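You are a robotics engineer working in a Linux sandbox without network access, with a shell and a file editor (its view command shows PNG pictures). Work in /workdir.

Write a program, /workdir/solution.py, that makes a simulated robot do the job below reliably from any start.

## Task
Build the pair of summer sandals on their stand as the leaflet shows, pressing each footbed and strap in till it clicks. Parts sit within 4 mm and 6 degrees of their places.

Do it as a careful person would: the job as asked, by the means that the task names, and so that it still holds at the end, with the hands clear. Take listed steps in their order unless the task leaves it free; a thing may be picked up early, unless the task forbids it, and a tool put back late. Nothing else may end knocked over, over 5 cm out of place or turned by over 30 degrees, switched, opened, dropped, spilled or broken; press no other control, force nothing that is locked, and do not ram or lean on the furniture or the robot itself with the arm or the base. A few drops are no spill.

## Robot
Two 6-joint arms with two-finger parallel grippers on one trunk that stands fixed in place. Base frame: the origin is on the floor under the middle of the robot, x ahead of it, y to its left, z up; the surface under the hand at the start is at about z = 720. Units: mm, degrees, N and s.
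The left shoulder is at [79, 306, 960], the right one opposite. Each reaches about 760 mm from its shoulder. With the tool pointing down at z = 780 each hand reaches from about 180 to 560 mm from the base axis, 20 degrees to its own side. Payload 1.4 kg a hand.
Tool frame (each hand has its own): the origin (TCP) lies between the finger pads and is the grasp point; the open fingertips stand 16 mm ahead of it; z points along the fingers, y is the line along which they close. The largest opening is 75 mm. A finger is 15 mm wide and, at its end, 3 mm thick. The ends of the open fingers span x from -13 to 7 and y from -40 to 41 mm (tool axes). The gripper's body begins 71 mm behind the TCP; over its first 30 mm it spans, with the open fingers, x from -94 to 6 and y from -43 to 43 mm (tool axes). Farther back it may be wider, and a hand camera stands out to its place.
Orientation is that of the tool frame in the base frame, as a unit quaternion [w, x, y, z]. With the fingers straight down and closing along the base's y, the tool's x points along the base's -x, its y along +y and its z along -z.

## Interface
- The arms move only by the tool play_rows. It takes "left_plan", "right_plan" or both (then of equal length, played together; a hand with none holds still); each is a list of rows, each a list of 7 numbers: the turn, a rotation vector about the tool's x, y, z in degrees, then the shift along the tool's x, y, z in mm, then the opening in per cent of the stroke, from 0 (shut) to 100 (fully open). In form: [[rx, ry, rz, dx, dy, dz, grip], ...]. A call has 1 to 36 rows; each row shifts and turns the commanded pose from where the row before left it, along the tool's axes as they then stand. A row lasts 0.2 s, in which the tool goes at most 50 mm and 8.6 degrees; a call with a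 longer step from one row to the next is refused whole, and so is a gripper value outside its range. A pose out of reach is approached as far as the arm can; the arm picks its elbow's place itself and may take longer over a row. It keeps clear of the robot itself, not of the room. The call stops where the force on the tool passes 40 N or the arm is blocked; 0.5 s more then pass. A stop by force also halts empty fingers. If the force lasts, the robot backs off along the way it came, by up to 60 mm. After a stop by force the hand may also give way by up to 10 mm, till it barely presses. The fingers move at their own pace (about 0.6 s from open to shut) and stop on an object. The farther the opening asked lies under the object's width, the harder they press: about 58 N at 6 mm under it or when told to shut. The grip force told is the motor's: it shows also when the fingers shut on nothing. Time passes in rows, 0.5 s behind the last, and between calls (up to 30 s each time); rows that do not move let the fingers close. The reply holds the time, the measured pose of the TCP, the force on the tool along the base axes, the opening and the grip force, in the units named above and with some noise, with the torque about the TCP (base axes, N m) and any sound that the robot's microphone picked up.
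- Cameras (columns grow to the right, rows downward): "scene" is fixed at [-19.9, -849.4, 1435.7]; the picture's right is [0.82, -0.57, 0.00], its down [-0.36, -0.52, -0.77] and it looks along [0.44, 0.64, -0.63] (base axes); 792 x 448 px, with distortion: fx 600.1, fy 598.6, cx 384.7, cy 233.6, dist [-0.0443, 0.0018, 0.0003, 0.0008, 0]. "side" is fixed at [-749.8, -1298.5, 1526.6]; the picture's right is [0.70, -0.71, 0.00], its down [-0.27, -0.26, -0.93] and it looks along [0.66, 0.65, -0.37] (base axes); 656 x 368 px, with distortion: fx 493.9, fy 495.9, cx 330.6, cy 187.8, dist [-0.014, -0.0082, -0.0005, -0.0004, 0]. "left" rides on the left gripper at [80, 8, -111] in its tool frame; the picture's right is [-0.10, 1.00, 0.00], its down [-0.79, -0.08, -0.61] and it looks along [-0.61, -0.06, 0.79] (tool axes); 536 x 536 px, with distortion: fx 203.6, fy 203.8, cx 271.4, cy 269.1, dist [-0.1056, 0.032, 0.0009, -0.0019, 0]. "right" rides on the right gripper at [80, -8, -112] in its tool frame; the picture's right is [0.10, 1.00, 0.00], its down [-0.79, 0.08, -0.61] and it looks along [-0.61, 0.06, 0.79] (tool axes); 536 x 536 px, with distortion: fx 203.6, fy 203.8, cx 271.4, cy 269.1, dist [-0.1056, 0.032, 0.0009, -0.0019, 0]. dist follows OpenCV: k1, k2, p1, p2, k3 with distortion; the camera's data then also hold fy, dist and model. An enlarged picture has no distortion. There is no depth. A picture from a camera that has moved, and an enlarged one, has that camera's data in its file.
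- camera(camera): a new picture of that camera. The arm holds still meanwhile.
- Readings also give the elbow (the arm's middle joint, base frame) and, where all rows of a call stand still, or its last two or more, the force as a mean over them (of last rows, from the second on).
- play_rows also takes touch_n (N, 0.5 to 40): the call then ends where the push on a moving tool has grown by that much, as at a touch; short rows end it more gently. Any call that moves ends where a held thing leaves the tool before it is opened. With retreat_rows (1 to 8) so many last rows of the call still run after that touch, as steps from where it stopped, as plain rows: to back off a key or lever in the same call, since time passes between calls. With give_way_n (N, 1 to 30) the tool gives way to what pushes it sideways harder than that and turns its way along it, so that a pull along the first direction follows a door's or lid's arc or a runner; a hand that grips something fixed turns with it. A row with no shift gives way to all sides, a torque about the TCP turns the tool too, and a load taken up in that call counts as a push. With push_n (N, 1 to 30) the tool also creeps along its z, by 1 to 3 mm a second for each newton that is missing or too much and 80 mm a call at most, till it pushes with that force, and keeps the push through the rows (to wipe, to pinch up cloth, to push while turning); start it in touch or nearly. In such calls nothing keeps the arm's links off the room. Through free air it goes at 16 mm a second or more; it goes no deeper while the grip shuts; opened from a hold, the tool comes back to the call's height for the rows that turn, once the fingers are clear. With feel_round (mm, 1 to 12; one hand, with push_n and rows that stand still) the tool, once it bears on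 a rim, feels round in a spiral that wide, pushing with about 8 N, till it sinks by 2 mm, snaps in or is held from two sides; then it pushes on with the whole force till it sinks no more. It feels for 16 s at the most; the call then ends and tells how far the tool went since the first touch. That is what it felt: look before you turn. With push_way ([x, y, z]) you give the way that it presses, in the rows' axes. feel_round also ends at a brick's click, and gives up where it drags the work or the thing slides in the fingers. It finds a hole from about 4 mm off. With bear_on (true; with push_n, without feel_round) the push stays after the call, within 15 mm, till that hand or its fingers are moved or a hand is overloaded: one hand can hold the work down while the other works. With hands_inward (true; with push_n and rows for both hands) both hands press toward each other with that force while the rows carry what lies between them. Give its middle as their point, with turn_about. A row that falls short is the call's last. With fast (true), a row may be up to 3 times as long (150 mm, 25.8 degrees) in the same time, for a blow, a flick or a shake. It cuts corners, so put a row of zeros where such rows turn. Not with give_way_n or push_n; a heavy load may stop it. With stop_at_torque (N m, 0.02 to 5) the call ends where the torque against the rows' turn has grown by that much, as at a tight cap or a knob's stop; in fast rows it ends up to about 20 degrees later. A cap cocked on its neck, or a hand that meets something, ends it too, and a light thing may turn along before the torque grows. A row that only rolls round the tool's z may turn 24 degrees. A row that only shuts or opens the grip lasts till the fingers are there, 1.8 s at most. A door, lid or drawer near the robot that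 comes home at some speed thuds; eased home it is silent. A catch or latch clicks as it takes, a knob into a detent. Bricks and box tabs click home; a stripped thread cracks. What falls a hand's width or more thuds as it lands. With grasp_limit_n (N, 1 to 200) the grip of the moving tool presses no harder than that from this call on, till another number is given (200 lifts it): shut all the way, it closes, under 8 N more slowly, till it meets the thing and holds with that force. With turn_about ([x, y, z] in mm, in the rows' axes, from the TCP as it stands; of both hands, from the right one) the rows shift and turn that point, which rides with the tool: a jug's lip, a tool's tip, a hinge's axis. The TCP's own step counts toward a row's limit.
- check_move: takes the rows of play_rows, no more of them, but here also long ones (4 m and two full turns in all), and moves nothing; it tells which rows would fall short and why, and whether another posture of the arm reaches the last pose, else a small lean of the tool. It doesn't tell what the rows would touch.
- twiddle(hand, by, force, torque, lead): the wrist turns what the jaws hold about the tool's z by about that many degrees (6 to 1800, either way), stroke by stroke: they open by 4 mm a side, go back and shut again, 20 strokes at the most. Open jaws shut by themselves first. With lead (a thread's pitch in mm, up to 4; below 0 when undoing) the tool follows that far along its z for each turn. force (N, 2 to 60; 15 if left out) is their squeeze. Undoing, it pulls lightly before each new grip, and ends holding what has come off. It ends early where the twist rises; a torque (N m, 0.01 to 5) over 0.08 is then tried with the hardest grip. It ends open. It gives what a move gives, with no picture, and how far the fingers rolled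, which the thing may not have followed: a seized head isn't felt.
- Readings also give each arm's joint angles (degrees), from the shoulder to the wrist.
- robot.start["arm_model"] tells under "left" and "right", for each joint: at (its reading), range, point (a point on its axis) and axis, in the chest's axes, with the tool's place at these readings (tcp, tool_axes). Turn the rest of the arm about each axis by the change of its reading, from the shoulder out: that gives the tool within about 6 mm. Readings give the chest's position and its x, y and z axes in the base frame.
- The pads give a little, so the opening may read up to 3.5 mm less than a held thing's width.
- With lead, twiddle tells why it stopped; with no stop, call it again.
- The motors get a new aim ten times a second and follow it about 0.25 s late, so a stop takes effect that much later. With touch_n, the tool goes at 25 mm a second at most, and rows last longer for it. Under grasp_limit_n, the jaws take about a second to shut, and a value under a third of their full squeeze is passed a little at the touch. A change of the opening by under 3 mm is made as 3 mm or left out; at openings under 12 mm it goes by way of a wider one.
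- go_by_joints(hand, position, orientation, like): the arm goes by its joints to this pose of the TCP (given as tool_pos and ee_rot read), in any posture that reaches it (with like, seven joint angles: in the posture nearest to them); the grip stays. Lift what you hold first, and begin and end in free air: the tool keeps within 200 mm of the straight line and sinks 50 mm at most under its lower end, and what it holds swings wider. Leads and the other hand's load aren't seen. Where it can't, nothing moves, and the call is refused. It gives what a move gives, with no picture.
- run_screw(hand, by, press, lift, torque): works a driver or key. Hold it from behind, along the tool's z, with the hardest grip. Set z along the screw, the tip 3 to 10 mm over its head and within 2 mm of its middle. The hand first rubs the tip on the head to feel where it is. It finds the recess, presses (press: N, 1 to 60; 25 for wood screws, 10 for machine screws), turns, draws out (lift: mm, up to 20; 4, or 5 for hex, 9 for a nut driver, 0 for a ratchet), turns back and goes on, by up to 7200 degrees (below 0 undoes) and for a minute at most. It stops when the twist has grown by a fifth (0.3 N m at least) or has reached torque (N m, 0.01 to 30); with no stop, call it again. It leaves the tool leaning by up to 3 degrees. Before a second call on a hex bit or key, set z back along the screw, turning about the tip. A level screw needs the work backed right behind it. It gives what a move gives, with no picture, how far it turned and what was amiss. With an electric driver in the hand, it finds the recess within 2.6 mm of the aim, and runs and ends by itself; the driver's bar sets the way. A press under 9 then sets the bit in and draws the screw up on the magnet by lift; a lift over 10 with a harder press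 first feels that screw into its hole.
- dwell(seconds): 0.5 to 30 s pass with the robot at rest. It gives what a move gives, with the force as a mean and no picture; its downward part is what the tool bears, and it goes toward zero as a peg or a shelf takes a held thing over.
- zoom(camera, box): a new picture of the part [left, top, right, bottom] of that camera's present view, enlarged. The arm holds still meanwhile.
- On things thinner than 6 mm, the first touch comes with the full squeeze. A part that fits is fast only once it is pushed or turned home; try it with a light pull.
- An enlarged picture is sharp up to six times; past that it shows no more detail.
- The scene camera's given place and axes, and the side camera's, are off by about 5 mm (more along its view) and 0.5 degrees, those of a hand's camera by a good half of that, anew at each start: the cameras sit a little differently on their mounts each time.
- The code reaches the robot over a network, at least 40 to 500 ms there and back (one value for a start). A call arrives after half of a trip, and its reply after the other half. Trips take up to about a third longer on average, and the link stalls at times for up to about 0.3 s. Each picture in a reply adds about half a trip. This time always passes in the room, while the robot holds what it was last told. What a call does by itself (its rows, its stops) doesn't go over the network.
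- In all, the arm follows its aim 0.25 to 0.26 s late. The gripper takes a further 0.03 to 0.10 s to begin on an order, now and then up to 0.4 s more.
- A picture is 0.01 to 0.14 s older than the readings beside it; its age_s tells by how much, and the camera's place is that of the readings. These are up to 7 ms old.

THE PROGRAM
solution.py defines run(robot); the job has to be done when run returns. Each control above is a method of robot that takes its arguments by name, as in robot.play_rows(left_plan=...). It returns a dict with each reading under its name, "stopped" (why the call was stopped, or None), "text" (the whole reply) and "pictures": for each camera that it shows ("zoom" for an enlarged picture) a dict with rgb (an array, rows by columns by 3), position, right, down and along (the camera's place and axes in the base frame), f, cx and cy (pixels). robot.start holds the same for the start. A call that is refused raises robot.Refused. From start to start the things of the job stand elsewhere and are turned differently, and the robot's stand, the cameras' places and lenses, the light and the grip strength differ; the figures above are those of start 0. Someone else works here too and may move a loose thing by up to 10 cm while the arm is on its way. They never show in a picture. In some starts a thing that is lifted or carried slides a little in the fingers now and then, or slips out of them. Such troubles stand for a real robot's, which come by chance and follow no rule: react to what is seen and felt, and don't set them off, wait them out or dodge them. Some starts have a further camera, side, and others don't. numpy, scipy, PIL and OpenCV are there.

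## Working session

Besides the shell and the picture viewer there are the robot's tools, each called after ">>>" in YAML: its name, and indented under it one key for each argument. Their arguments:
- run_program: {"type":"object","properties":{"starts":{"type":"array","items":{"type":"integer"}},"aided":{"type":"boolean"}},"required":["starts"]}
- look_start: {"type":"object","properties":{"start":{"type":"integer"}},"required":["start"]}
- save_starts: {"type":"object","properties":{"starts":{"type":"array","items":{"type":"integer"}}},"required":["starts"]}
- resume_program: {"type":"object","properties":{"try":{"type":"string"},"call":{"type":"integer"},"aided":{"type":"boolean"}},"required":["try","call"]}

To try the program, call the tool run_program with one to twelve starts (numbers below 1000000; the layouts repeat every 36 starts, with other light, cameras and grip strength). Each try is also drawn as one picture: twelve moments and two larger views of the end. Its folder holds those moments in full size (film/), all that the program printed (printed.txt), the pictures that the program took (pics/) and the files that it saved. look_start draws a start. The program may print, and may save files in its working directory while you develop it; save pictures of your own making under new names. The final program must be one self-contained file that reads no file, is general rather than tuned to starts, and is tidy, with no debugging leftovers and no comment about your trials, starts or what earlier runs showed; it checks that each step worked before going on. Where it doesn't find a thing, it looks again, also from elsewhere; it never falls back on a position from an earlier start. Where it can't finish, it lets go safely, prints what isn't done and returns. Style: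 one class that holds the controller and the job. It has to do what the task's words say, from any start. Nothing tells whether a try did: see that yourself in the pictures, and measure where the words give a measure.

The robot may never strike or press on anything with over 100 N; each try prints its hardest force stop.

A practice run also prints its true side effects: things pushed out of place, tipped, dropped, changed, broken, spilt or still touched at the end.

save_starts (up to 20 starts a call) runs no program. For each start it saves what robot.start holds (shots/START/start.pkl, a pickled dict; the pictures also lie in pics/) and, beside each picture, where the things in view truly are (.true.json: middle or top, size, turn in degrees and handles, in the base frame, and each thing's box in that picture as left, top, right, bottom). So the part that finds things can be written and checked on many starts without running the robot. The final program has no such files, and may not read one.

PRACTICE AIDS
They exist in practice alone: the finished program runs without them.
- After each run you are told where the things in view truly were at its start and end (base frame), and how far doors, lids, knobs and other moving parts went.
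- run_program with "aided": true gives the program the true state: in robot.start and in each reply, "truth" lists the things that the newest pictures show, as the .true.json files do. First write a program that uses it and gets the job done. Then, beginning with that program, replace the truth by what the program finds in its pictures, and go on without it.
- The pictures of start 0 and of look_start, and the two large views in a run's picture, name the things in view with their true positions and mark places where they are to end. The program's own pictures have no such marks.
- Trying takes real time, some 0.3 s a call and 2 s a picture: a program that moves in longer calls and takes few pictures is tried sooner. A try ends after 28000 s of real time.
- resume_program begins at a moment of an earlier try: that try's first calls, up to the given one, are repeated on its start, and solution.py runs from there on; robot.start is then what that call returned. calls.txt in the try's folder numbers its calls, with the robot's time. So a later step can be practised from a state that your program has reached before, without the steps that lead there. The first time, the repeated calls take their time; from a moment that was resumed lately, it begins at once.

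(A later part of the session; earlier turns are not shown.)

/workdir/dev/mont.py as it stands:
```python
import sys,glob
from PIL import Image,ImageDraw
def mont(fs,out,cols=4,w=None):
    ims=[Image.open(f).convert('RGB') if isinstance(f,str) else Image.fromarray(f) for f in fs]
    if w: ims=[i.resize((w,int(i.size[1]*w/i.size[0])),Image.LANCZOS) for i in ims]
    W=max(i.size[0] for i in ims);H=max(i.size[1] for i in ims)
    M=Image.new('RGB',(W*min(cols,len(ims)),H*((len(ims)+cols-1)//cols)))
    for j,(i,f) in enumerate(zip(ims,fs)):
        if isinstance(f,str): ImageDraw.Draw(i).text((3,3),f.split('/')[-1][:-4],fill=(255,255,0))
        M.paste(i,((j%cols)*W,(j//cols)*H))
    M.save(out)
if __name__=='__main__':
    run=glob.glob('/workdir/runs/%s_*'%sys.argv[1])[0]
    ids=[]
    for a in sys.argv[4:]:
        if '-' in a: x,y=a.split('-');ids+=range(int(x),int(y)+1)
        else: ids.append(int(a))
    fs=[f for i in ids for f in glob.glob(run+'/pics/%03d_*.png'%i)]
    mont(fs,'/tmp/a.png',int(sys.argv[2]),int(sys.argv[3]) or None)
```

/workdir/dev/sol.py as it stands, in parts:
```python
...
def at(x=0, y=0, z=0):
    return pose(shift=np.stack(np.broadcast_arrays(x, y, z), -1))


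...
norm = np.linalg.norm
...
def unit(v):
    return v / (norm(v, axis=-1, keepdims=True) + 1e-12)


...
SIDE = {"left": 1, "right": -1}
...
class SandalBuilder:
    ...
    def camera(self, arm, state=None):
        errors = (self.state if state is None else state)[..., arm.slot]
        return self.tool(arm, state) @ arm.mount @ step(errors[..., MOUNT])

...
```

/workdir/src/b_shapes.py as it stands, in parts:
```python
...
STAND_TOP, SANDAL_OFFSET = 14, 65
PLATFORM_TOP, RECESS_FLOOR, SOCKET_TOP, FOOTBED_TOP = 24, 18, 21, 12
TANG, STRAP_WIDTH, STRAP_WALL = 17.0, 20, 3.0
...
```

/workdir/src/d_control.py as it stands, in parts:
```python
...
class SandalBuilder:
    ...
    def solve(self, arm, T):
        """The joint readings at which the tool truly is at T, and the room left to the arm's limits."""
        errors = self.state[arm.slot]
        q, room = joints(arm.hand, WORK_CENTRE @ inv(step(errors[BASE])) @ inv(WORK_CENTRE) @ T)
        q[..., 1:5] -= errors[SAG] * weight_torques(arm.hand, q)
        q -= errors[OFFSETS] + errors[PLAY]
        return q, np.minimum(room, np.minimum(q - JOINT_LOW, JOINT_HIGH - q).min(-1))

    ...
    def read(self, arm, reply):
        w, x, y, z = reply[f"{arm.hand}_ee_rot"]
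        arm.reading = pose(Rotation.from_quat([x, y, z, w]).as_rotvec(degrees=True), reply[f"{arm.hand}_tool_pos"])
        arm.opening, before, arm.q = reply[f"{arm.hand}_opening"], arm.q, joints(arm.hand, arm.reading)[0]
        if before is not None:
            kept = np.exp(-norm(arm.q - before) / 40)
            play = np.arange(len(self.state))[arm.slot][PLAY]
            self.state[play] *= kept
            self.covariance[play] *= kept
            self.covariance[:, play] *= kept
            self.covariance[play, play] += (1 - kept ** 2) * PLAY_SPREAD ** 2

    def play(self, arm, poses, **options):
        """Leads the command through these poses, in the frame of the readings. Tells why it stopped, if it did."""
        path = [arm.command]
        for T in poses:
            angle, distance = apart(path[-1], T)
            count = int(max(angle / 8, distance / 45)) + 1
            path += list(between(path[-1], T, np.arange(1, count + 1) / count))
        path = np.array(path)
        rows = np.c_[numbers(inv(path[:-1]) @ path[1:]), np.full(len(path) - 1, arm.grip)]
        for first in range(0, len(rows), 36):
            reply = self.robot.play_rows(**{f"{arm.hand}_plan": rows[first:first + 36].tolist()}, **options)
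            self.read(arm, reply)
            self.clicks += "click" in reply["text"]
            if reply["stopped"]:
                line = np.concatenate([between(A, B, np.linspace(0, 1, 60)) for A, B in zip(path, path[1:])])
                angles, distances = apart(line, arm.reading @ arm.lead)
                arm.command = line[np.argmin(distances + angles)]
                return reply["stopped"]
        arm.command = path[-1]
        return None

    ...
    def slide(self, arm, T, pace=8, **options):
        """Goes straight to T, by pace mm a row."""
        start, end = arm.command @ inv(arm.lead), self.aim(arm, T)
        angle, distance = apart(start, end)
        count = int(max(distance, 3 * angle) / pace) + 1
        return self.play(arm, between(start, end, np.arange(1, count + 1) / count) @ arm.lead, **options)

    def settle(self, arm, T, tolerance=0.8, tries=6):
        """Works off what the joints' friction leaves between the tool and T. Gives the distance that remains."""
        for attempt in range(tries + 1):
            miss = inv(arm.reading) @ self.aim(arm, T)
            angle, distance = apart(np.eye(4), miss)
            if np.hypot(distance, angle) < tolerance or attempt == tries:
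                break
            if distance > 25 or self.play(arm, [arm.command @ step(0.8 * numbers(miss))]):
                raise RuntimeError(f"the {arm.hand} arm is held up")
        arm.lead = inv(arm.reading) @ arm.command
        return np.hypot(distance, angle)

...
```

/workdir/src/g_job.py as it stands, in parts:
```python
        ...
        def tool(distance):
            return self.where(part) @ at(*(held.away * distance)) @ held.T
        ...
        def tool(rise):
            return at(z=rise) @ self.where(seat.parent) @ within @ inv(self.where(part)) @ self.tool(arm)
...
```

```bash
cd /workdir; cat src/g_job.py dev/hooks.py dev/exp.py dev/build.sh dev/ov.py
```

```text
    # ------------------------------------------------------------------------- planning

    def ways_in(self, part, seat):
        """Poses in which a part may be let go in its seat, the best first, each with the rise to come down from."""
        T = self.where(seat.parent) @ seat.T
        if part.kind == "platform":
            return [Record(T=T, rise=14, cost=0, seat=seat)]
        if part.kind == "footbed":
            return [Record(T=T @ at(z=4), rise=6, cost=0, seat=seat)]
        return [Record(T=T @ at(z=height - TANG) @ turned(x=tilt) @ turned(z=yaw) @ at(z=TANG), rise=TANG + 4 - height,
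                       cost=height / 6 + abs(tilt) / 3, seat=seat)
                for height, lean in ((0, 0), (6, 0), (10, 0), (11, 4), (12, 8)) for tilt in {lean, -lean} for yaw in (0, 180)]

    def reach_costs(self, arm, places, holds, rise):
        """For each place of a part and each hold, how awkward it is for the arm there and a little above."""
        tools = np.asarray(places)[:, None] @ np.array([h.T for h in holds])
        room = np.minimum(self.solve(arm, tools)[1], self.solve(arm, at(z=rise) @ tools)[1])
        return np.where(room > 3, 25 / np.maximum(room, 1), np.inf)

    def can_take(self, arm, part, T, held, scene):
        """Whether the open hand gets to a part at T with this hold."""
        tools = T @ at(*np.outer(held.away, (0, 12, 25, HOVER))) @ held.T
        return (self.solve(arm, tools)[1].min() > 3 and self.room_for(arm, tools, held.opening, scene, enough=3) > 1.2
                and self.room_for(arm, tools[:3], held.opening, placed(part.shape, T), enough=3) > 1)

    def can_leave(self, arm, T, held, scene):
        """Whether the hand can bring a part down to T, open and draw back."""
        tools = np.concatenate([at(z=[0, 15, 35]) @ T @ held.T, T @ at(*np.outer(held.away, (15, 30))) @ held.T])
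        return self.solve(arm, tools)[1].min() > 3 and self.room_for(arm, tools, held.opening, scene, enough=3) > 1.0

    def plan(self, part, goals, arms=None, start=None):
        """The best arm, hold and goal for bringing a part to one of the goals without putting it down."""
        start = self.where(part) if start is None else start
        scene, options, verdicts = self.scene([part], keep_out=True), [], {}
        for arm in arms or self.arms:
            costs = (self.reach_costs(arm, [start], part.holds, 40) + [h.cost for h in part.holds]
                     + self.reach_costs(arm, [goal.T for goal in goals], part.holds, 35) + [[goal.cost] for goal in goals])
            options += [(costs[g, h], arm, h, g) for g, h in zip(*np.nonzero(np.isfinite(costs)))]
        for cost, arm, h, g in sorted(options, key=lambda option: option[0]):
            if (arm.hand, h) not in verdicts:
                verdicts[arm.hand, h] = self.can_take(arm, part, start, part.holds[h], scene)
            if verdicts[arm.hand, h] and self.can_leave(arm, goals[g].T, part.holds[h], scene):
                return Record(cost=cost, arm=arm, held=part.holds[h], goal=goals[g])
        return None

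    # ------------------------------------------------------------------------- handling

    def take(self, arm, part, held):
        """Grips a part and lifts it."""
        def tool(distance):
            return self.where(part) @ at(*(held.away * distance)) @ held.T
        expected = tool(0)
        self.park(self.other(arm))
        self.travel(arm, tool(HOVER), STROKE)
        if not self.look(arm, part):
            raise RuntimeError(f"the {part.name} isn't where it was")
        arm.grip = 100 * held.opening / STROKE
        self.slide(arm, tool(22))
        self.settle(arm, tool(22), 1.2, 3)
        if self.slide(arm, tool(1), 6, touch_n=8):
            self.slide(arm, tool(HOVER))
            raise RuntimeError(f"the fingers met something on their way to the {part.name}")
        self.settle(arm, tool(0), 1.0, 3)
        slip = numbers(inv(tool(0)) @ self.tool(arm)) * (0, 1, 0, 1, 0, 1)
        self.set_opening(arm, 0)
        if not max(held.width - 4.5, 0.4) < arm.opening < held.width + 3:
            self.set_opening(arm, held.opening)
            self.slide(arm, tool(HOVER))
            raise RuntimeError(f"the fingers missed the {part.name}")
        arm.load = part
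        self.assume(part, inv(held.T @ step(slip)), (1.5, 1.5, 1.5, 1, 0.7, 1), arm)
        self.slide(arm, at(z=40) @ self.tool(arm), 6)
        self.look(arm, part)

    def put(self, arm, held, goal):
        """Brings the held part down into its seat and lets go."""
        part, seat = arm.load, goal.seat
        within = inv(self.where(seat.parent)) @ goal.T

        def tool(rise):
            return at(z=rise) @ self.where(seat.parent) @ within @ inv(self.where(part)) @ self.tool(arm)
        self.travel(arm, tool(goal.rise + 20))
        self.doubt(part, (1.5, 2, 1.5, 1, 0.5, 1))
        self.look(arm, part)
        self.look(arm, self.stand)
        if seat.parent is not self.stand:
            self.look(arm, seat.parent)
        if part.kind == "strap" and held.width > STRAP_WALL:
            self.inspect(self.other(arm), part)
            self.look(self.other(arm), seat.parent)
        self.slide(arm, tool(goal.rise))
        self.settle(arm, tool(goal.rise))
        self.look(arm, part)
        if part.kind == "strap" and held.width > STRAP_WALL:
            self.look(self.other(arm), part)
        self.settle(arm, tool(goal.rise))
        self.slide(arm, tool(-4), 3, touch_n=8)
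        print("short by", numbers(inv(tool(0)) @ self.tool(arm)), self.tool(arm)[2, 3] - tool(0)[2, 3])
        self.look(arm, part)
        if part.kind == "strap" and held.width > STRAP_WALL:
            self.look(self.other(arm), part)
        self.relax(arm)
        self.set_opening(arm, held.opening)
        away = self.where(part)[:3, :3] @ held.away
        arm.load = None
        self.assume(part, self.where(seat.parent) @ seat.T @ at(z=1), (2, 2, 1, 1, 1, 3))
        self.slide(arm, at(*(30 * away)) @ self.tool(arm), 6)
        self.slide(arm, at(z=30) @ self.tool(arm))
        self.set_opening(arm, STROKE)
        self.look(arm, part)
        part.seat = seat
        print("seat", numbers(inv(self.where(seat.parent) @ seat.T) @ self.where(part)))

    def press(self, part, point, force):
        """Presses straight down on a point of a part with the shut fingertips."""
        spot, scene = apply(self.where(part), point), self.scene([part], keep_out=True)
        options = []
        for arm in self.arms:
            for yaw in range(-80, 81, 20):
                for lean in range(0, 51, 10):
                    T = tip_at(turned(z=yaw) @ turned(y=180 - lean), spot, (0, 0, -1))
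                    room = self.solve(arm, at(z=[25, 0, -60]) @ T)[1].min()
                    if room > 3:
                        options.append((25 / room + (lean / 25) ** 2 + apart(self.tool(arm), T)[1] / 200, arm, T))
        for _, arm, T in sorted(options, key=lambda option: option[0]):
            if self.room_for(arm, at(z=[25, -8]) @ T, 0, scene) > 3:
                break
        else:
            raise RuntimeError(f"no hand gets at the {part.name}")
        self.park(self.other(arm))
        self.travel(arm, at(z=22) @ T, 0)
        self.slide(arm, at(z=8) @ T)
        self.settle(arm, at(z=8) @ T, 1.5, 3)
        self.slide(arm, at(z=-60) @ T, 8, touch_n=force)
        self.relax(arm)
        self.slide(arm, at(z=25) @ T)
        return arm



# ---- dev hooks
import pickle,time,sys
np.set_printoptions(precision=2,suppress=True,linewidth=170)
LOG=[];CALLS=[0];TRUTH=[None]
class Spy:
    def __init__(s,r): s.r=r;s.start=r.start;s.Refused=r.Refused
    def __getattr__(s,n):
        f=getattr(s.r,n)
        def g(**k):
            r=f(**k);CALLS[0]+=1
            if 'truth' in r: TRUTH[0]=r['truth']
            snd=[l for l in r['text'].split('\n') if 'sound' in l or 'click' in l or 'thud' in l]
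            if snd or r['stopped']: print('   [%d]'%CALLS[0],snd,(r['stopped'] or '')[:110],[r.get(h+'_ft_force') for h in SIDE if h+'_plan' in k])
            return r
        return g
_picture=picture
def picture(d):
    p=_picture(d);p.data=d;p.call=CALLS[0];return p
_fit=fit;CUR=['']
def fit(pic,shape,guess,cov,around,rng):
    r=_fit(pic,shape,guess,cov,around,rng)
    print('   [%d] fit %s q=%.2f n=%d d='%(pic.call,CUR[0],r.quality,r.count),numbers(inv(guess)@r.Z))
    e=visible_edges(pic,shape,r.Z,around)
    LOG.append(dict(call=pic.call,name=CUR[0],guess=guess,cov=cov,Z=r.Z,q=r.quality,uv=pixels(pic,apply(r.Z,e.points)),signed=e.signed,around={k:(v.astype(np.float32) if v.dtype==float else v) for k,v in vars(around).items() if k not in('points','tangents','corners')},cam={k:pic.data[k] for k in('f','cx','cy')},**CUR[1]))
    return r
CUR.append({})
def wrap(name,show):
    f=getattr(SandalBuilder,name)
    def g(s,*a,**k):
        show(s,*a);return f(s,*a,**k)
    setattr(SandalBuilder,name,g)
def _l(s,arm,t,*a): CUR[0]=arm.hand[0]+':'+t.name;CUR[1]=dict(C=s.camera(arm),jq=arm.q,opening=arm.opening,held=t.holder is not None,mount=arm.mount)
def _f(s,arm): CUR[0]=arm.hand[0]+':fingers';CUR[1]=dict(C=s.camera(arm),jq=arm.q,opening=arm.opening,mount=arm.mount)
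wrap('look',_l);wrap('look_at_fingers',_f)
wrap('take',lambda s,arm,p,h:print('[%d] TAKE'%CALLS[0],arm.hand,p.name,'w',round(h.width,1),'toolz',(s.where(p)@h.T)[:3,2],'cost',round(h.cost,1)))
wrap('put',lambda s,arm,h,g:print('[%d] PUT'%CALLS[0],arm.hand,arm.load.name,'opening',arm.opening,'toolz',(g.T@h.T)[:3,2],'cost',round(g.cost,1),'q',s.solve(arm,g.T@h.T)[0]))
wrap('press',lambda s,p,*a:print('[%d] PRESS'%CALLS[0],p.name,a))
_settle=SandalBuilder.settle
def settle(s,*a,**k):
    c=CALLS[0];r=_settle(s,*a,**k);print('   settle %.1f after %d'%(r,CALLS[0]-c));return r
SandalBuilder.settle=settle
def truth_poses(t):
    n=t['name'];c=t['centre']
    if 'board' in n: return [pose((0,0,t['yaw']),(*c[:2],729))]
    if 'stand' in n: return [pose((0,0,t['yaw']),(*c[:2],729))]
    if 'strap' not in n: return [pose((0,0,t['yaw']),(*c[:2],t['foot_top_z'][0]))@at((2.3 if 'plat' in n else 3.2)*(-1 if 'left' in n else 1))]
    s=STRAPS[n.split()[0]];mid=(s.rise+1.5-TANG)/2
    return [pose((0,0,t['yaw']),c)@turned(x=k*t['tilt'])@at(z=-mid) for k in((1,-1) if t['tilt'] else (1,))]
def truth_name(t):
    w=t['name'].split();return w[-1] if w[-1] in('stand','board') else w[0]+' '+w[-1]
def from_truth(s,TR):
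    for t in TR:
        for th in s.things:
            if th.name==truth_name(t) and th.origin is None:
                th.alts=truth_poses(t);s.assume(th,th.alts[0],(.1,.1,2,3,3,.2) if th.kind!='strap' else (4,4,4,3,3,2));break
    if s.board.origin is None: s.assume(s.board,s.stand.origin@at(0,-5),(.1,.1,2,3,3,.2))
def run(robot):
    import traceback
    s=SandalBuilder(Spy(robot));t0=time.process_time()
    try: experiment(s,robot)
    except Exception: traceback.print_exc(file=sys.stdout)
    print('calls',CALLS[0],'cpu',round(time.process_time()-t0))
    for a in s.arms: print(a.hand,s.state[a.slot])
    pickle.dump(LOG,open('fits.pkl','wb'))
def experiment(s,robot):
    from_truth(s,robot.start['truth'])
    for arm in s.arms:
        s.look_at_fingers(arm)
    for arm in s.arms:
        s.park(s.other(arm))
        for i in range(5): s.inspect(arm,s.stand,(280,400))
    for tasks in s.steps:
        for seat in tasks:
            parts=[p for p in s.things if p.name==seat.name and p.seat is None and p.origin is not None]
            for p in parts:
                if len(getattr(p,'alts',[]))>1:
                    arm=s.arms[int(p.origin[1,3]<0)];s.park(s.other(arm))
                    for T in p.alts:
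                        s.assume(p,T,(5,5,5,3,3,2))
                        if s.inspect(arm,p): break
                    p.alts=[]
            plans=[(s.plan(p,[g for o in tasks if not o.done and o.name==p.name for g in s.ways_in(p,o)]),p) for p in s.things if p.name in [o.name for o in tasks] and p.seat is None and p.origin is not None]
            plans=[x for x in plans if x[0]]
            if not plans: print('NO PLAN',seat.name);continue
            pl,p=min(plans,key=lambda x:x[0].cost)
            s.take(pl.arm,p,pl.held)
            s.put(pl.arm,pl.held,pl.goal);pl.goal.seat.done=True
            if p.kind!='platform':
                arm=s.press(p,(0,0,12) if p.kind=='footbed' else (0,0,p.strap.rise+1.5),30)
                s.set_opening(arm,75);s.doubt(p,(1,1,1,1,1,3));s.look(arm,p)
                print("seat", numbers(inv(s.where(p.seat.parent) @ p.seat.T) @ s.where(p)))
            print([(t['name'],t['centre'],t['foot_top_z'],t['tilt']) for t in TRUTH[0] if truth_name(t)==p.name])
cd /workdir; cat src/[a-z]_*.py > dev/sol.py; cat dev/sol.py dev/hooks.py dev/exp.py > solution.py
import sys,glob,pickle,cv2,numpy as np
from mont import mont
def rundir(r): return sorted(glob.glob('/workdir/runs/%s*'%r))[0]
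def picfile(d,call):
    import os
    if not hasattr(picfile,d):
        L=pickle.load(open(d+'/fits.pkl','rb'))
        setattr(picfile,d,L)
    import json
    e=[e for e in getattr(picfile,d) if e['call']==call][0]
    for f in sorted(glob.glob(d+'/pics/*_zoom.json')):
        j=json.load(open(f))
        if all(abs(j[k]-e['cam'][k])<.06 for k in('f','cx','cy')) and np.abs(np.array(j['position'])-e['C'][:3,3]).max()<40 and abs(int(f.split('/')[-1][:-10])-call)<max(60,call): yield f[:-4]+'png'
def image(d,e):
    c=list(picfile(d,e['call']));return cv2.imread(min(c,key=lambda f:abs(int(f.split('/')[-1][:-9])-e['call'])))[...,::-1].copy()
if __name__=='__main__':
    d=rundir(sys.argv[1]);L=pickle.load(open(d+'/fits.pkl','rb'));ims=[]
    for c in sys.argv[4:]:
        raw=c.endswith('r');c=int(c.rstrip('r'))
        e=[e for e in L if e['call']==c][-1];im=((image(d,e)/255.)**.75*255).astype(np.uint8)
        if not raw:
            for u,s in zip(e['uv'],e['signed']): cv2.circle(im,tuple(np.round(u).astype(int).tolist()),1,(0,255,0) if s else (255,0,255),-1)
        cv2.putText(im,'%d %s %.2f'%(c,e['name'],e['q']),(4,16),0,.6,(255,255,0),2);ims.append(im)
    mont(ims,'/tmp/a.png',int(sys.argv[2]),int(sys.argv[3]))
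```

```bash
cd /workdir; ls runs; cat runs/011*/printed.txt | head -150; grep -n -i -E "sound|click|thud|heard" runs/011*/calls.txt | head; sed -n 100,125p runs/011*/calls.txt | cut -c1-300
```

```text
002_start1
004_start0
005_start0
006_start0
007_start34
008_start10
008_start15
008_start20
008_start7
009_start0
009_start12
009_start13
009_start2
009_start3
009_start9
010_start2
011_start2
   [1] fit l:fingers q=0.67 n=72 d= [ 0.09 -0.03  0.07  0.95 -1.94  1.94]
   [2] fit r:fingers q=0.68 n=72 d= [-0.06 -0.06  0.02  2.25  0.26 -0.13]
   [5] fit l:stand q=0.94 n=185 d= [-2.42 -0.34  4.74  6.18 -0.16 10.67]
   [7] fit l:stand q=0.98 n=194 d= [ 0.82 -1.16  0.53  0.13 -3.32  4.19]
   [9] fit l:stand q=0.98 n=228 d= [ 0.26 -0.03  0.37 -0.84  3.64  0.62]
   [11] fit l:stand q=0.97 n=198 d= [ 0.01 -0.06 -0.08  0.76 -1.91 -1.02]
   [13] fit l:stand q=0.94 n=221 d= [ 0.16 -0.02  0.13  0.13  1.22  0.61]
   [17] fit r:stand q=0.96 n=218 d= [-1.58  2.75 -2.88 -6.03  6.12 16.43]
   [19] fit r:stand q=0.92 n=177 d= [-0.05  0.5   0.06 -1.44 -0.3   0.81]
   [21] fit r:stand q=0.93 n=178 d= [-0.2   0.11 -0.3   0.57 -1.13  0.78]
   [23] fit r:stand q=0.90 n=222 d= [ 0.04  0.    0.16 -0.98 -0.37 -0.22]
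   [25] fit r:stand q=0.95 n=224 d= [-0.03  0.1   0.09  0.85  0.51  0.29]
[25] TAKE right right platform w 53.4 toolz [ 0.12 -0.01 -0.99] cost 0.1
   [27] fit r:right platform q=0.58 n=178 d= [-0.25 -0.04  0.55  0.83  0.89 -0.58]
   settle 1.1 after 2
   settle 0.4 after 2
   [36] fit r:right platform q=0.58 n=80 d= [ 0.32  1.47  0.62 -0.81  1.56 -0.44]
[36] PUT right right platform opening 53.7 toolz [ 0.12 -0.   -0.99] cost 0 q [ 22.99  32.45 113.92  28.85  89.75  27.54]
   [38] fit r:right platform q=0.50 n=63 d= [ 1.48  0.89 -0.12 -0.49  0.57 -0.9 ]
   [39] fit r:stand q=0.95 n=99 d= [ 0.56 -0.2  -0.07  0.75  1.9   0.38]
   settle 0.3 after 3
   [44] fit r:right platform q=0.54 n=66 d= [-0.35  0.1   0.06 -0.04 -0.    0.18]
   settle 0.6 after 0
short by [-0.04 -0.   -0.02 -1.37 -0.27 -0.11] 0.26698020789262955
   [46] fit r:right platform q=0.54 n=65 d= [-0.21  0.16  0.06 -0.14 -0.   -0.24]
   [52] fit r:right platform q=0.47 n=155 d= [-1.69  1.08  0.5  -0.93 -0.16 -3.47]
seat [-1.64  1.02  0.48 -0.85 -0.03 -2.29]
[('right cork platform', [400.0, -146.0, 755.0], [743.0, 767.0], 0)]
[52] TAKE left left platform w 53.4 toolz [ 0.12  0.01 -0.99] cost 0.1
   [55] fit l:left platform q=0.62 n=155 d= [-0.59  0.16  0.89 -3.37 -5.75 -3.16]
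   settle 1.1 after 2
   settle 0.6 after 1
   [63] fit l:left platform q=0.58 n=72 d= [ 0.18 -0.22 -0.15  0.2   0.62  0.42]
[63] PUT left left platform opening 53.4 toolz [ 0.12  0.01 -0.99] cost 0 q [44.94 48.22 84.44 41.59 94.83 53.76]
   [65] fit l:left platform q=0.58 n=61 d= [ 0.23 -0.22 -0.11  0.21  0.14 -0.41]
   [66] fit l:stand q=0.91 n=43 d= [ 0.05  0.26  0.1  -1.11  0.35 -0.05]
   settle 0.4 after 1
   [69] fit l:left platform q=0.54 n=59 d= [ 0.12  0.11  0.07 -0.14  0.03  0.24]
   settle 0.4 after 0
short by [ 0.07 -0.3   0.01 -0.77 -1.47  0.81] -0.7248048087558345
   [71] fit l:left platform q=0.55 n=60 d= [ 0.06  0.04  0.04 -0.08  0.07  0.04]
   [77] fit l:left platform q=0.55 n=162 d= [-0.39 -0.2   0.26  0.88  1.78 -3.  ]
seat [-0.48 -0.15  0.24  0.7   1.39 -1.93]
[('left cork platform', [399.0, -22.0, 755.0], [743.0, 767.0], 0)]
[77] TAKE right left footbed w 44.1 toolz [ 0.12  0.   -0.99] cost 0.1
   [81] fit r:left footbed q=0.75 n=62 d= [-0.04  0.05  0.56 -2.38 -1.14  0.92]
   settle 0.8 after 1
   settle 0.5 after 0
   [87] fit r:left footbed q=0.88 n=38 d= [ 0.22 -1.4  -0.1   0.22  1.85  1.3 ]
[87] PUT right left footbed opening 43.5 toolz [ 0.11  0.   -0.99] cost 0 q [38.81 45.95 84.3  45.69 90.74 39.16]
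   [89] fit r:left footbed q=0.68 n=21 d= [ 0.31  0.13 -0.15  0.11  0.19 -0.27]
   [90] fit r:stand q=0.91 n=48 d= [ 0.2  -0.03  0.01 -0.04  0.92 -0.6 ]
   [91] fit r:left platform q=0.61 n=43 d= [ 0.12  0.34  0.08  0.12 -0.91 -1.69]
   settle 0.6 after 1
   [94] fit r:left footbed q=0.80 n=19 d= [-0.12 -0.62  0.13 -0.02 -0.01 -0.02]
   settle 0.8 after 4
short by [-0.12 -0.25  0.08  0.26  0.45 -4.05] 4.009674445326937
   [100] fit r:left footbed q=0.78 n=21 d= [ 0.29  0.45  0.09 -0.21  0.05 -0.05]
   [106] fit r:left footbed q=0.93 n=28 d= [ 0.06  0.41 -0.34 -0.25 -0.91  7.26]
seat [ 0.09  0.37 -0.35 -0.11 -0.73  7.92]
[106] PRESS left footbed ((0, 0, 12), 30)
   settle 1.1 after 1
   [114] fit r:left footbed q=0.76 n=30 d= [ 0.27  0.72 -0.16  0.05  1.84 -2.8 ]
seat [ 0.32  0.87 -0.49 -0.05  0.41  5.12]
[('left footbed', [400.0, -22.0, 769.0], [763.0, 775.0], 0)]
[114] TAKE left right footbed w 45.0 toolz [ 0.36 -0.02 -0.93] cost 1.7
   [118] fit l:right footbed q=0.89 n=61 d= [ 0.24 -0.15  0.6  -2.06 -2.84  3.25]
   settle 0.5 after 1
   settle 1.0 after 1
   [125] fit l:right footbed q=0.92 n=36 d= [ 0.13  0.69  0.35 -0.57  0.84  0.66]
[125] PUT left right footbed opening 45.2 toolz [ 0.33  0.   -0.94] cost 0 q [ 58.72  67.7   41.55  59.2  106.16  60.73]
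   [128] fit l:right footbed q=0.61 n=23 d= [ 2.84 -0.3  -0.11  0.01  1.81  1.71]
   [129] fit l:stand q=0.86 n=66 d= [ 0.05 -0.21  0.05  1.52  0.37 -0.16]
   [130] fit l:right platform q=0.67 n=63 d= [-0.07  0.17 -0.02  0.55  0.37 -0.68]
   settle 2.7 after 6
   [138] fit l:right footbed q=0.86 n=19 d= [ 0.58 -0.05  0.06  0.05 -0.73  0.98]
   settle 1.2 after 6
short by [-0.15  0.05 -0.2  -1.79 -0.68 -2.57] 2.9564966776955544
   [146] fit l:right footbed q=0.82 n=18 d= [ 0.68 -0.04 -0.06  0.1  -0.33  0.92]
Traceback (most recent call last):
  File "solution.py", line 1058, in run
    try: experiment(s,robot)
         ~~~~~~~~~~^^^^^^^^^
  File "solution.py", line 1085, in experiment
    s.put(pl.arm,pl.held,pl.goal);pl.goal.seat.done=True
    ~~~~~^^^^^^^^^^^^^^^^^^^^^^^^
  File "solution.py", line 1028, in g
    show(s,*a);return f(s,*a,**k)
                      ~^^^^^^^^^^
  File "solution.py", line 965, in put
    self.slide(arm, at(*(30 * away)) @ self.tool(arm), 6)
    ~~~~~~~~~~^^^^^^^^^^^^^^^^^^^^^^^^^^^^^^^^^^^^^^^^^^^
  File "solution.py", line 693, in slide
    start, end = arm.command @ inv(arm.lead), self.aim(arm, T)
                                              ~~~~~~~~^^^^^^^^
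  File "solution.py", line 688, in aim
    raise RuntimeError(f"a pose is out of the {arm.hand} arm's reach")
RuntimeError: a pose is out of the left arm's reach
calls 148 cpu 9
left [-0.32  0.15  0.07  0.47 -0.32 -5.65  0.35 -0.65 -0.08  4.3  -2.73 -1.53  0.15  0.06  0.06  1.94  1.79 -0.97 -0.    0.16 -0.07 -0.03 -0.01 -0.01  0.02  0.07  0.02 -0.03]
right [ 1.36 -0.15 -0.14 -1.12  2.87 -1.22  0.09 -0.87 -0.23 -0.33  1.46 -0.3   0.46 -0.11 -0.03 -0.23  2.48  1.33  0.04  0.1   0.2   0.13  0.    0.    0.    0.   -0.    0.  ]
100 204.3 s zoom
101 205.6 s play_rows
102 206.8 s play_rows
103 209.0 s play_rows
104 210.7 s play_rows
105 211.9 s play_rows
106 212.3 s zoom
107 215.6 s play_rows
108 216.8 s play_rows
109 217.9 s play_rows
110 221.4 s play_rows
111 222.7 s play_rows
112 224.5 s play_rows
113 225.9 s play_rows
114 226.3 s zoom
115 234.7 s play_rows
116 236.9 s play_rows
117 244.2 s play_rows
118 244.5 s zoom
119 246.5 s play_rows
120 247.5 s play_rows
121 249.2 s play_rows
122 250.3 s play_rows
123 252.0 s play_rows
124 254.2 s play_rows
125 254.6 s zoom
```

View /workdir/start0/pics/000_scene.png

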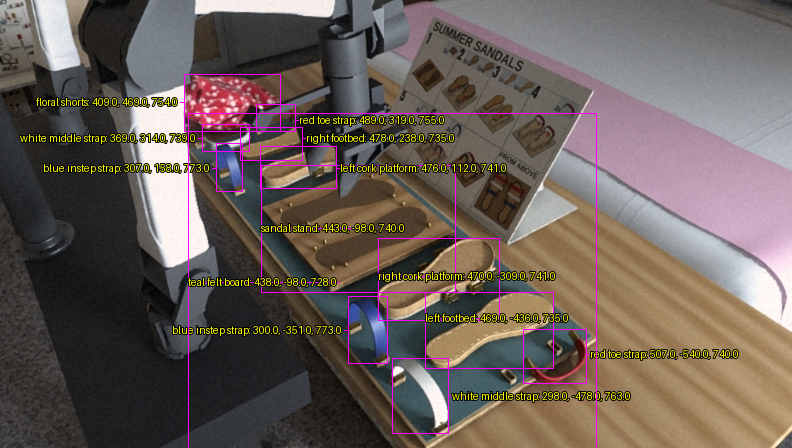

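```bash
cd /workdir; cat > solution.py <<'EOF'
import numpy as np
def run(robot):
    s=robot.start
    print([k for k in s.keys()])
    print(s['right_tool_pos'],s['right_ee_rot'],s['left_tool_pos'])
    def show(r):
        print(r['right_tool_pos'],r['right_ft_force'],r['stopped'],[k for k in r if k not in s], [l for l in r['text'].split('\n') if not l.startswith(('left_','right_','chest','t:','truth'))])
    from scipy.spatial.transform import Rotation as R
    w,x,y,z=s['right_ee_rot'];M=R.from_quat([x,y,z,w]).as_matrix()
    d=M.T@np.array([0,0,-1.])
    for i in range(9):
        r=robot.play_rows(right_plan=[[0,0,0,*(d*4).tolist(),0]]*2+[[0,0,0,0,0,0,0]]*3)
        show(r)
        if r['stopped']: break
    print(r['text'])
    r=robot.play_rows(right_plan=[[0,0,0,*(-d*12).tolist(),0]]*9);show(r)
    robot.camera(camera='right')
EOF
```

```text
(no output)
```

>>> resume_program:
  try: "011_start2"
  call: 109

```text
start 2: the program ran to its end; ended at 238 s after 11 calls; force stops 0; side effects: none; picture: runs/012_start2/film.png
truly, at the start (base frame, mm): sandal stand middle [400.0, -84.0, 740.0], turned -90.0 degrees; left cork platform middle [429.0, 127.0, 741.0], turned -90.0 degrees; right cork platform middle [430.0, -294.0, 741.0], turned -90.0 degrees; left footbed middle [431.0, -421.0, 735.0], turned -90.0 degrees; red toe strap middle [366.0, -504.0, 739.0], turned -155.0 degrees; white middle strap middle [258.0, 298.0, 763.0], turned -90.0 degrees; blue instep strap middle [261.0, -339.0, 773.0], turned -90.0 degrees; right footbed middle [428.0, 253.0, 735.0], turned -90.0 degrees; red toe strap middle [438.0, 334.0, 755.0], turned 0.0 degrees; white middle strap middle [513.0, -606.0, 730.0], turned 23.0 degrees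; blue instep strap middle [259.0, 171.0, 773.0], turned -90.0 degrees; floral shorts middle [359.0, 469.0, 754.0], its own corners (two of the hem, then the upper outer ends) [[349.0, 423.0, 721.0], [478.0, 432.0, 721.0], [477.0, 536.0, 725.0], [329.0, 562.0, 722.0]], the middle of its top edge [435.0, 489.0, 721.0], 18% lying open; teal felt board middle [395.0, -84.0, 728.0], turned -90.0 degrees
truly, at the end (base frame, mm): sandal stand middle [400.0, -84.0, 740.0], turned -90.0 degrees; left cork platform middle [400.0, -21.0, 755.0], turned -90.0 degrees; right cork platform middle [400.0, -146.0, 755.0], turned -89.0 degrees; left footbed middle [400.0, -22.0, 769.0], turned -90.0 degrees; red toe strap middle [366.0, -504.0, 739.0], turned -155.0 degrees; white middle strap middle [258.0, 298.0, 763.0], turned -90.0 degrees; blue instep strap middle [261.0, -339.0, 773.0], turned -90.0 degrees; right footbed middle [428.0, 253.0, 735.0], turned -90.0 degrees; red toe strap middle [438.0, 334.0, 755.0], turned 0.0 degrees; white middle strap middle [513.0, -606.0, 730.0], turned 23.0 degrees; blue instep strap middle [259.0, 171.0, 773.0], turned -90.0 degrees; teal felt board middle [395.0, -84.0, 728.0], turned -90.0 degrees; floral shorts middle [359.0, 469.0, 754.0], its own corners (two of the hem, then the upper outer ends) [[349.0, 423.0, 721.0], [478.0, 432.0, 721.0], [477.0, 536.0, 725.0], [329.0, 562.0, 722.0]], the middle of its top edge [435.0, 489.0, 721.0], 18% lying open; leaflet middle [694.0, -150.0, 853.0], turned -92.0 degrees
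z of", 'chest position', 'chest axes', 'pictures', 'arm_model']
[395.1, -23.0, 804.8] [0.061, -0.323, 0.943, 0.055] [253.1, 462.2, 1023.3]
[396.5, -22.2, 797.5] [-0.5, 0.3, 0.0] None ['left_mean force', 'right_mean force'] ["right joints allow a turn about the tool's z of: [120.0, -120.0]"]
[396.8, -22.3, 793.6] [0.0, 0.0, 2.3] None ['left_mean force', 'right_mean force'] ["right joints allow a turn about the tool's z of: [120.0, -120.0]"]
[397.0, -22.2, 793.1] [0.7, 0.7, 6.0] None ['left_mean force', 'right_mean force'] ["right joints allow a turn about the tool's z of: [120.0, -120.0]"]
[396.9, -22.2, 792.5] [0.3, -0.2, 8.4] None ['left_mean force', 'right_mean force'] ["right joints allow a turn about the tool's z of: [120.0, -120.0]"]
[397.0, -22.2, 791.9] [-0.9, -1.7, 11.2] None ['left_mean force', 'right_mean force'] ["right joints allow a turn about the tool's z of: [120.0, -120.0]"]
[397.1, -22.2, 791.5] [-2.5, -2.4, 13.6] None ['left_mean force', 'right_mean force'] ["right joints allow a turn about the tool's z of: [120.0, -120.0]"]
[396.8, -22.5, 790.2] [-3.8, -2.1, 16.9] None ['left_mean force', 'right_mean force', 'heard'] ["right joints allow a turn about the tool's z of: [120.0, -120.0]", 'heard: snap']
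[396.6, -22.4, 789.8] [-2.4, -3.5, 20.8] None ['left_mean force', 'right_mean force'] ["right joints allow a turn about the tool's z of: [120.0, -120.0]"]
[396.8, -22.3, 789.3] [-3.5, -2.6, 22.8] None ['left_mean force', 'right_mean force'] ["right joints allow a turn about the tool's z of: [120.0, -120.0]"]
t: 234.7
left_tool_pos: [253.1, 462.2, 1023.4]
left_ee_rot: [0.044, -0.387, 0.921, 0.015]
left_ft_force: [-0.5, -1.7, 0.1]
left_mean force: [0.21, -0.44, -0.16]
left_moment: [0.02, -0.03, -0.01]
left_opening: 75.1
left_grasp_force: 0.0
left_joint angles: [-40.8, 1.1, 0.0, 93.0, 80.6, 90.1, 4.7]
left_elbow: [79.1, 316.0, 1223.9]
right_tool_pos: [396.8, -22.3, 789.3]
right_ee_rot: [0.065, -0.323, 0.942, 0.057]
right_ft_force: [-3.5, -2.6, 22.8]
right_mean force: [-3.72, -3.07, 23.46]
right_moment: [-0.16, 0.09, -0.02]
right_opening: 0.0
right_grasp_force: 42.1
right_joint angles: [38.0, 46.9, 0.0, 81.9, 41.9, 86.3, 0.5]
right_elbow: [228.0, -168.9, 1140.2]
right joints allow a turn about the tool's z of: [120.0, -120.0]
chest position: [-0.2, -0.0, 959.9]
chest axes: [[1.0, 0.0, 0.0004], [0.0, 1.0, 0.0], [-0.0004, 0.0, 1.0]]
[395.5, -25.0, 836.5] [0.1, -0.3, -0.8] None [] ["right joints allow a turn about the tool's z of: [120.0, -120.0]"]
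```

```bash
cd /workdir
python3 - <<'EOF'
import re
def sub(f,a,b):
    s=open(f).read(); assert s.count(a)==1,(f,a,s.count(a)); open(f,'w').write(s.replace(a,b))
sub('src/b_shapes.py','= 24, 18, 21, 12','= 24, 20, 21, 12')
sub('src/d_control.py','self.clicks += "click" in reply["text"]','self.clicks += "snap" in str(reply.get("heard"))')
sub('src/d_control.py','''    def settle(self''','''    def withdraw(self, arm, shift, pace=8):
        """Moves the tool by shift, and toward its shoulder as far as its reach requires."""
        T = at(*shift) @ self.tool(arm)
        inward = unit(np.r_[(60, 300 * SIDE[arm.hand]) - T[:2, 3], 0])
        goals = at(*np.outer(inward, np.linspace(0, 1.5, 16) * norm(shift))) @ T
        room = self.solve(arm, goals)[1]
        self.slide(arm, goals[np.argmax(np.minimum(room, 3))], pace)

    def settle(self''')
sub('src/g_job.py','''        self.slide(arm, at(*(30 * away)) @ self.tool(arm), 6)
        self.slide(arm, at(z=30) @ self.tool(arm))
''','''        self.withdraw(arm, 30 * away, 6)
        self.withdraw(arm, (0, 0, 30))
''')
sub('src/g_job.py','self.slide(arm, at(z=40) @ self.tool(arm), 6)','self.withdraw(arm, (0, 0, 40), 6)')
sub('src/g_job.py','''        self.slide(arm, at(z=-60) @ T, 8, touch_n=force)
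''','''        clicks = self.clicks
        for depth in range(10, 61, 10):
            self.slide(arm, at(z=-depth) @ T, 5)
            print("   press", depth, self.tool(arm)[:3, 3] - T[:3, 3], arm.force, self.clicks - clicks)
            if self.clicks > clicks + (part.kind == "strap") or arm.force[2] > force:
                break
''')
sub('src/d_control.py','''        if before is not None:
''','''        arm.force = np.array(reply[f"{arm.hand}_ft_force"])
        if before is not None:
''')
sub('dev/hooks.py',"if 'sound' in l or 'click' in l or 'thud' in l","if 'heard' in l")
EOF
sh dev/build.sh
```

```text
(no output)
```

>>> run_program:
  starts: [2]
  aided: true

```text
start 2: the program ran to its end; ended at 848 s after 435 calls; force stops 0; side effects: none; picture: runs/013_start2/film.png
truly, at the start (base frame, mm): sandal stand middle [400.0, -84.0, 740.0], turned -90.0 degrees; left cork platform middle [429.0, 127.0, 741.0], turned -90.0 degrees; right cork platform middle [430.0, -294.0, 741.0], turned -90.0 degrees; left footbed middle [431.0, -421.0, 735.0], turned -90.0 degrees; red toe strap middle [366.0, -504.0, 739.0], turned -155.0 degrees; white middle strap middle [258.0, 298.0, 763.0], turned -90.0 degrees; blue instep strap middle [261.0, -339.0, 773.0], turned -90.0 degrees; right footbed middle [428.0, 253.0, 735.0], turned -90.0 degrees; red toe strap middle [438.0, 334.0, 755.0], turned 0.0 degrees; white middle strap middle [513.0, -606.0, 730.0], turned 23.0 degrees; blue instep strap middle [259.0, 171.0, 773.0], turned -90.0 degrees; floral shorts middle [359.0, 469.0, 754.0], its own corners (two of the hem, then the upper outer ends) [[349.0, 423.0, 721.0], [478.0, 432.0, 721.0], [477.0, 536.0, 725.0], [329.0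, 562.0, 722.0]], the middle of its top edge [435.0, 489.0, 721.0], 18% lying open; teal felt board middle [395.0, -84.0, 728.0], turned -90.0 degrees
truly, at the end (base frame, mm): sandal stand middle [400.0, -84.0, 740.0], turned -90.0 degrees; left cork platform middle [401.0, -23.0, 755.0], turned -90.0 degrees; right cork platform middle [402.0, -146.0, 755.0], turned -89.0 degrees; left footbed middle [401.0, -23.0, 769.0], turned -90.0 degrees; red toe strap middle [482.0, -142.0, 775.0], turned 91.0 degrees; white middle strap middle [440.0, -21.0, 783.0], turned -90.0 degrees; blue instep strap middle [394.0, -152.0, 793.0], turned 90.0 degrees; right footbed middle [402.0, -146.0, 769.0], turned -89.0 degrees; red toe strap middle [482.0, -26.0, 775.0], turned -90.0 degrees; white middle strap middle [513.0, -606.0, 730.0], turned 23.0 degrees; blue instep strap middle [394.0, -17.0, 793.0], turned -90.0 degrees; teal felt board middle [395.0, -84.0, 728.0], turned -90.0 degrees; leaflet middle [694.0, -150.0, 853.0], turned -92.0 degrees
e instep strap', [394.0, -152.0, 793.0], [749.0, 838.0], 0), ('blue instep strap', [259.0, 171.0, 773.0], [729.0, 817.0], 0)]
[388] TAKE left blue strap w 20 toolz [-0.   -0.26 -0.97] cost 0.2
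   [392] fit l:blue strap q=0.92 n=87 d= [ 0.35  1.06  0.43  0.15 -3.81 -4.12]
   settle 1.3 after 3
   settle 0.4 after 0
   [400] fit l:blue strap q=0.89 n=73 d= [ 0.9   0.58  0.23 -0.34  1.    0.28]
[400] PUT left blue strap opening 19.0 toolz [-0.01 -0.26 -0.97] cost 0.0 q [ 43.09  41.81  78.59  48.22  78.34 -39.6 ]
   [402] fit l:blue strap q=0.87 n=70 d= [ 0.02 -0.18 -0.15 -0.01  0.02 -0.02]
   [403] fit l:stand q=0.68 n=93 d= [ 0.    0.12 -0.09 -0.65 -0.38 -0.88]
   [404] fit l:left platform q=0.69 n=83 d= [ 0.16  0.28 -0.36  0.89 -0.02  0.49]
   [406] fit r:blue strap q=0.64 n=129 d= [ 0.19 -0.55  0.02  0.44  0.73  0.23]
   [407] fit r:left platform q=0.68 n=79 d= [-0.1   0.12 -0.18 -0.35 -0.7   0.46]
   settle 0.7 after 2
   [411] fit l:blue strap q=0.92 n=65 d= [-0.03  0.02 -0.08 -0.11 -0.08 -0.09]
   [412] fit r:blue strap q=0.71 n=111 d= [-0.32 -0.02  0.24 -0.5  -0.61  0.02]
   settle 0.4 after 0
short by [ 0.12  0.12  0.16 -1.35  0.67 -2.06] 2.320382905549991
   [414] fit l:blue strap q=0.91 n=59 d= [-0.04  0.01 -0.03 -0.13 -0.06 -0.32]
   [415] fit r:blue strap q=0.77 n=86 d= [ 0.01  0.08  0.23 -0.16  0.01 -0.11]
   [421] fit l:blue strap q=0.93 n=85 d= [ 0.34  2.35 -0.1  -0.64  0.22  1.54]
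seat [ 0.32  2.06 -0.11 -0.39  0.14  2.63]
[421] PRESS blue strap ((0, 0, 71.0), 30)
   settle 1.0 after 1
   press 10 [-0.34 -0.05 -0.88] [ 0.9 -1.2  5.6] 0
   press 20 [ 1.06 -1.13 -2.24] [ 0.9 -0.9  9.7] 0
   press 30 [ 0.86 -1.41 -2.77] [-1.2  1.4  9.8] 0
   [429] ['heard: snap']  [[-0.8, -0.2, 16.2]]
   press 40 [-0.52 -1.02 -4.43] [-0.8 -0.2 16.2] 1
   press 50 [ 0.23  0.3  -5.04] [-1.1  0.6 18.8] 1
   press 60 [ 0.06 -0.4  -5.54] [-1.9  2.3 22.8] 1
   [435] fit l:blue strap q=0.79 n=117 d= [ 0.16 -1.4   0.11  0.43  3.39 -2.19]
seat [ 0.28  0.76 -0.03 -0.28  2.19  0.31]
[('blue instep strap', [394.0, -152.0, 793.0], [749.0, 838.0], 0), ('blue instep strap', [394.0, -17.0, 793.0], [749.0, 838.0], 0)]
calls 435 cpu 31
left [-0.32 -0.85  0.2   1.11  0.04 -5.88  0.11 -0.53  0.08  4.6  -3.82 -2.97  0.19  0.02 -0.28  2.06  2.02 -1.2   0.08  0.07  0.13  0.04  0.04  0.01  0.04  0.1  -0.07  0.04]
right [ 1.33  0.44 -1.04 -1.06  3.   -1.64  0.35 -0.66 -0.46 -1.17  1.95  1.82  0.37 -0.1   0.07 -0.18  2.55  1.02  0.01  0.21  0.27  0.09  0.   -0.    0.   -0.    0.   -0.  ]
```

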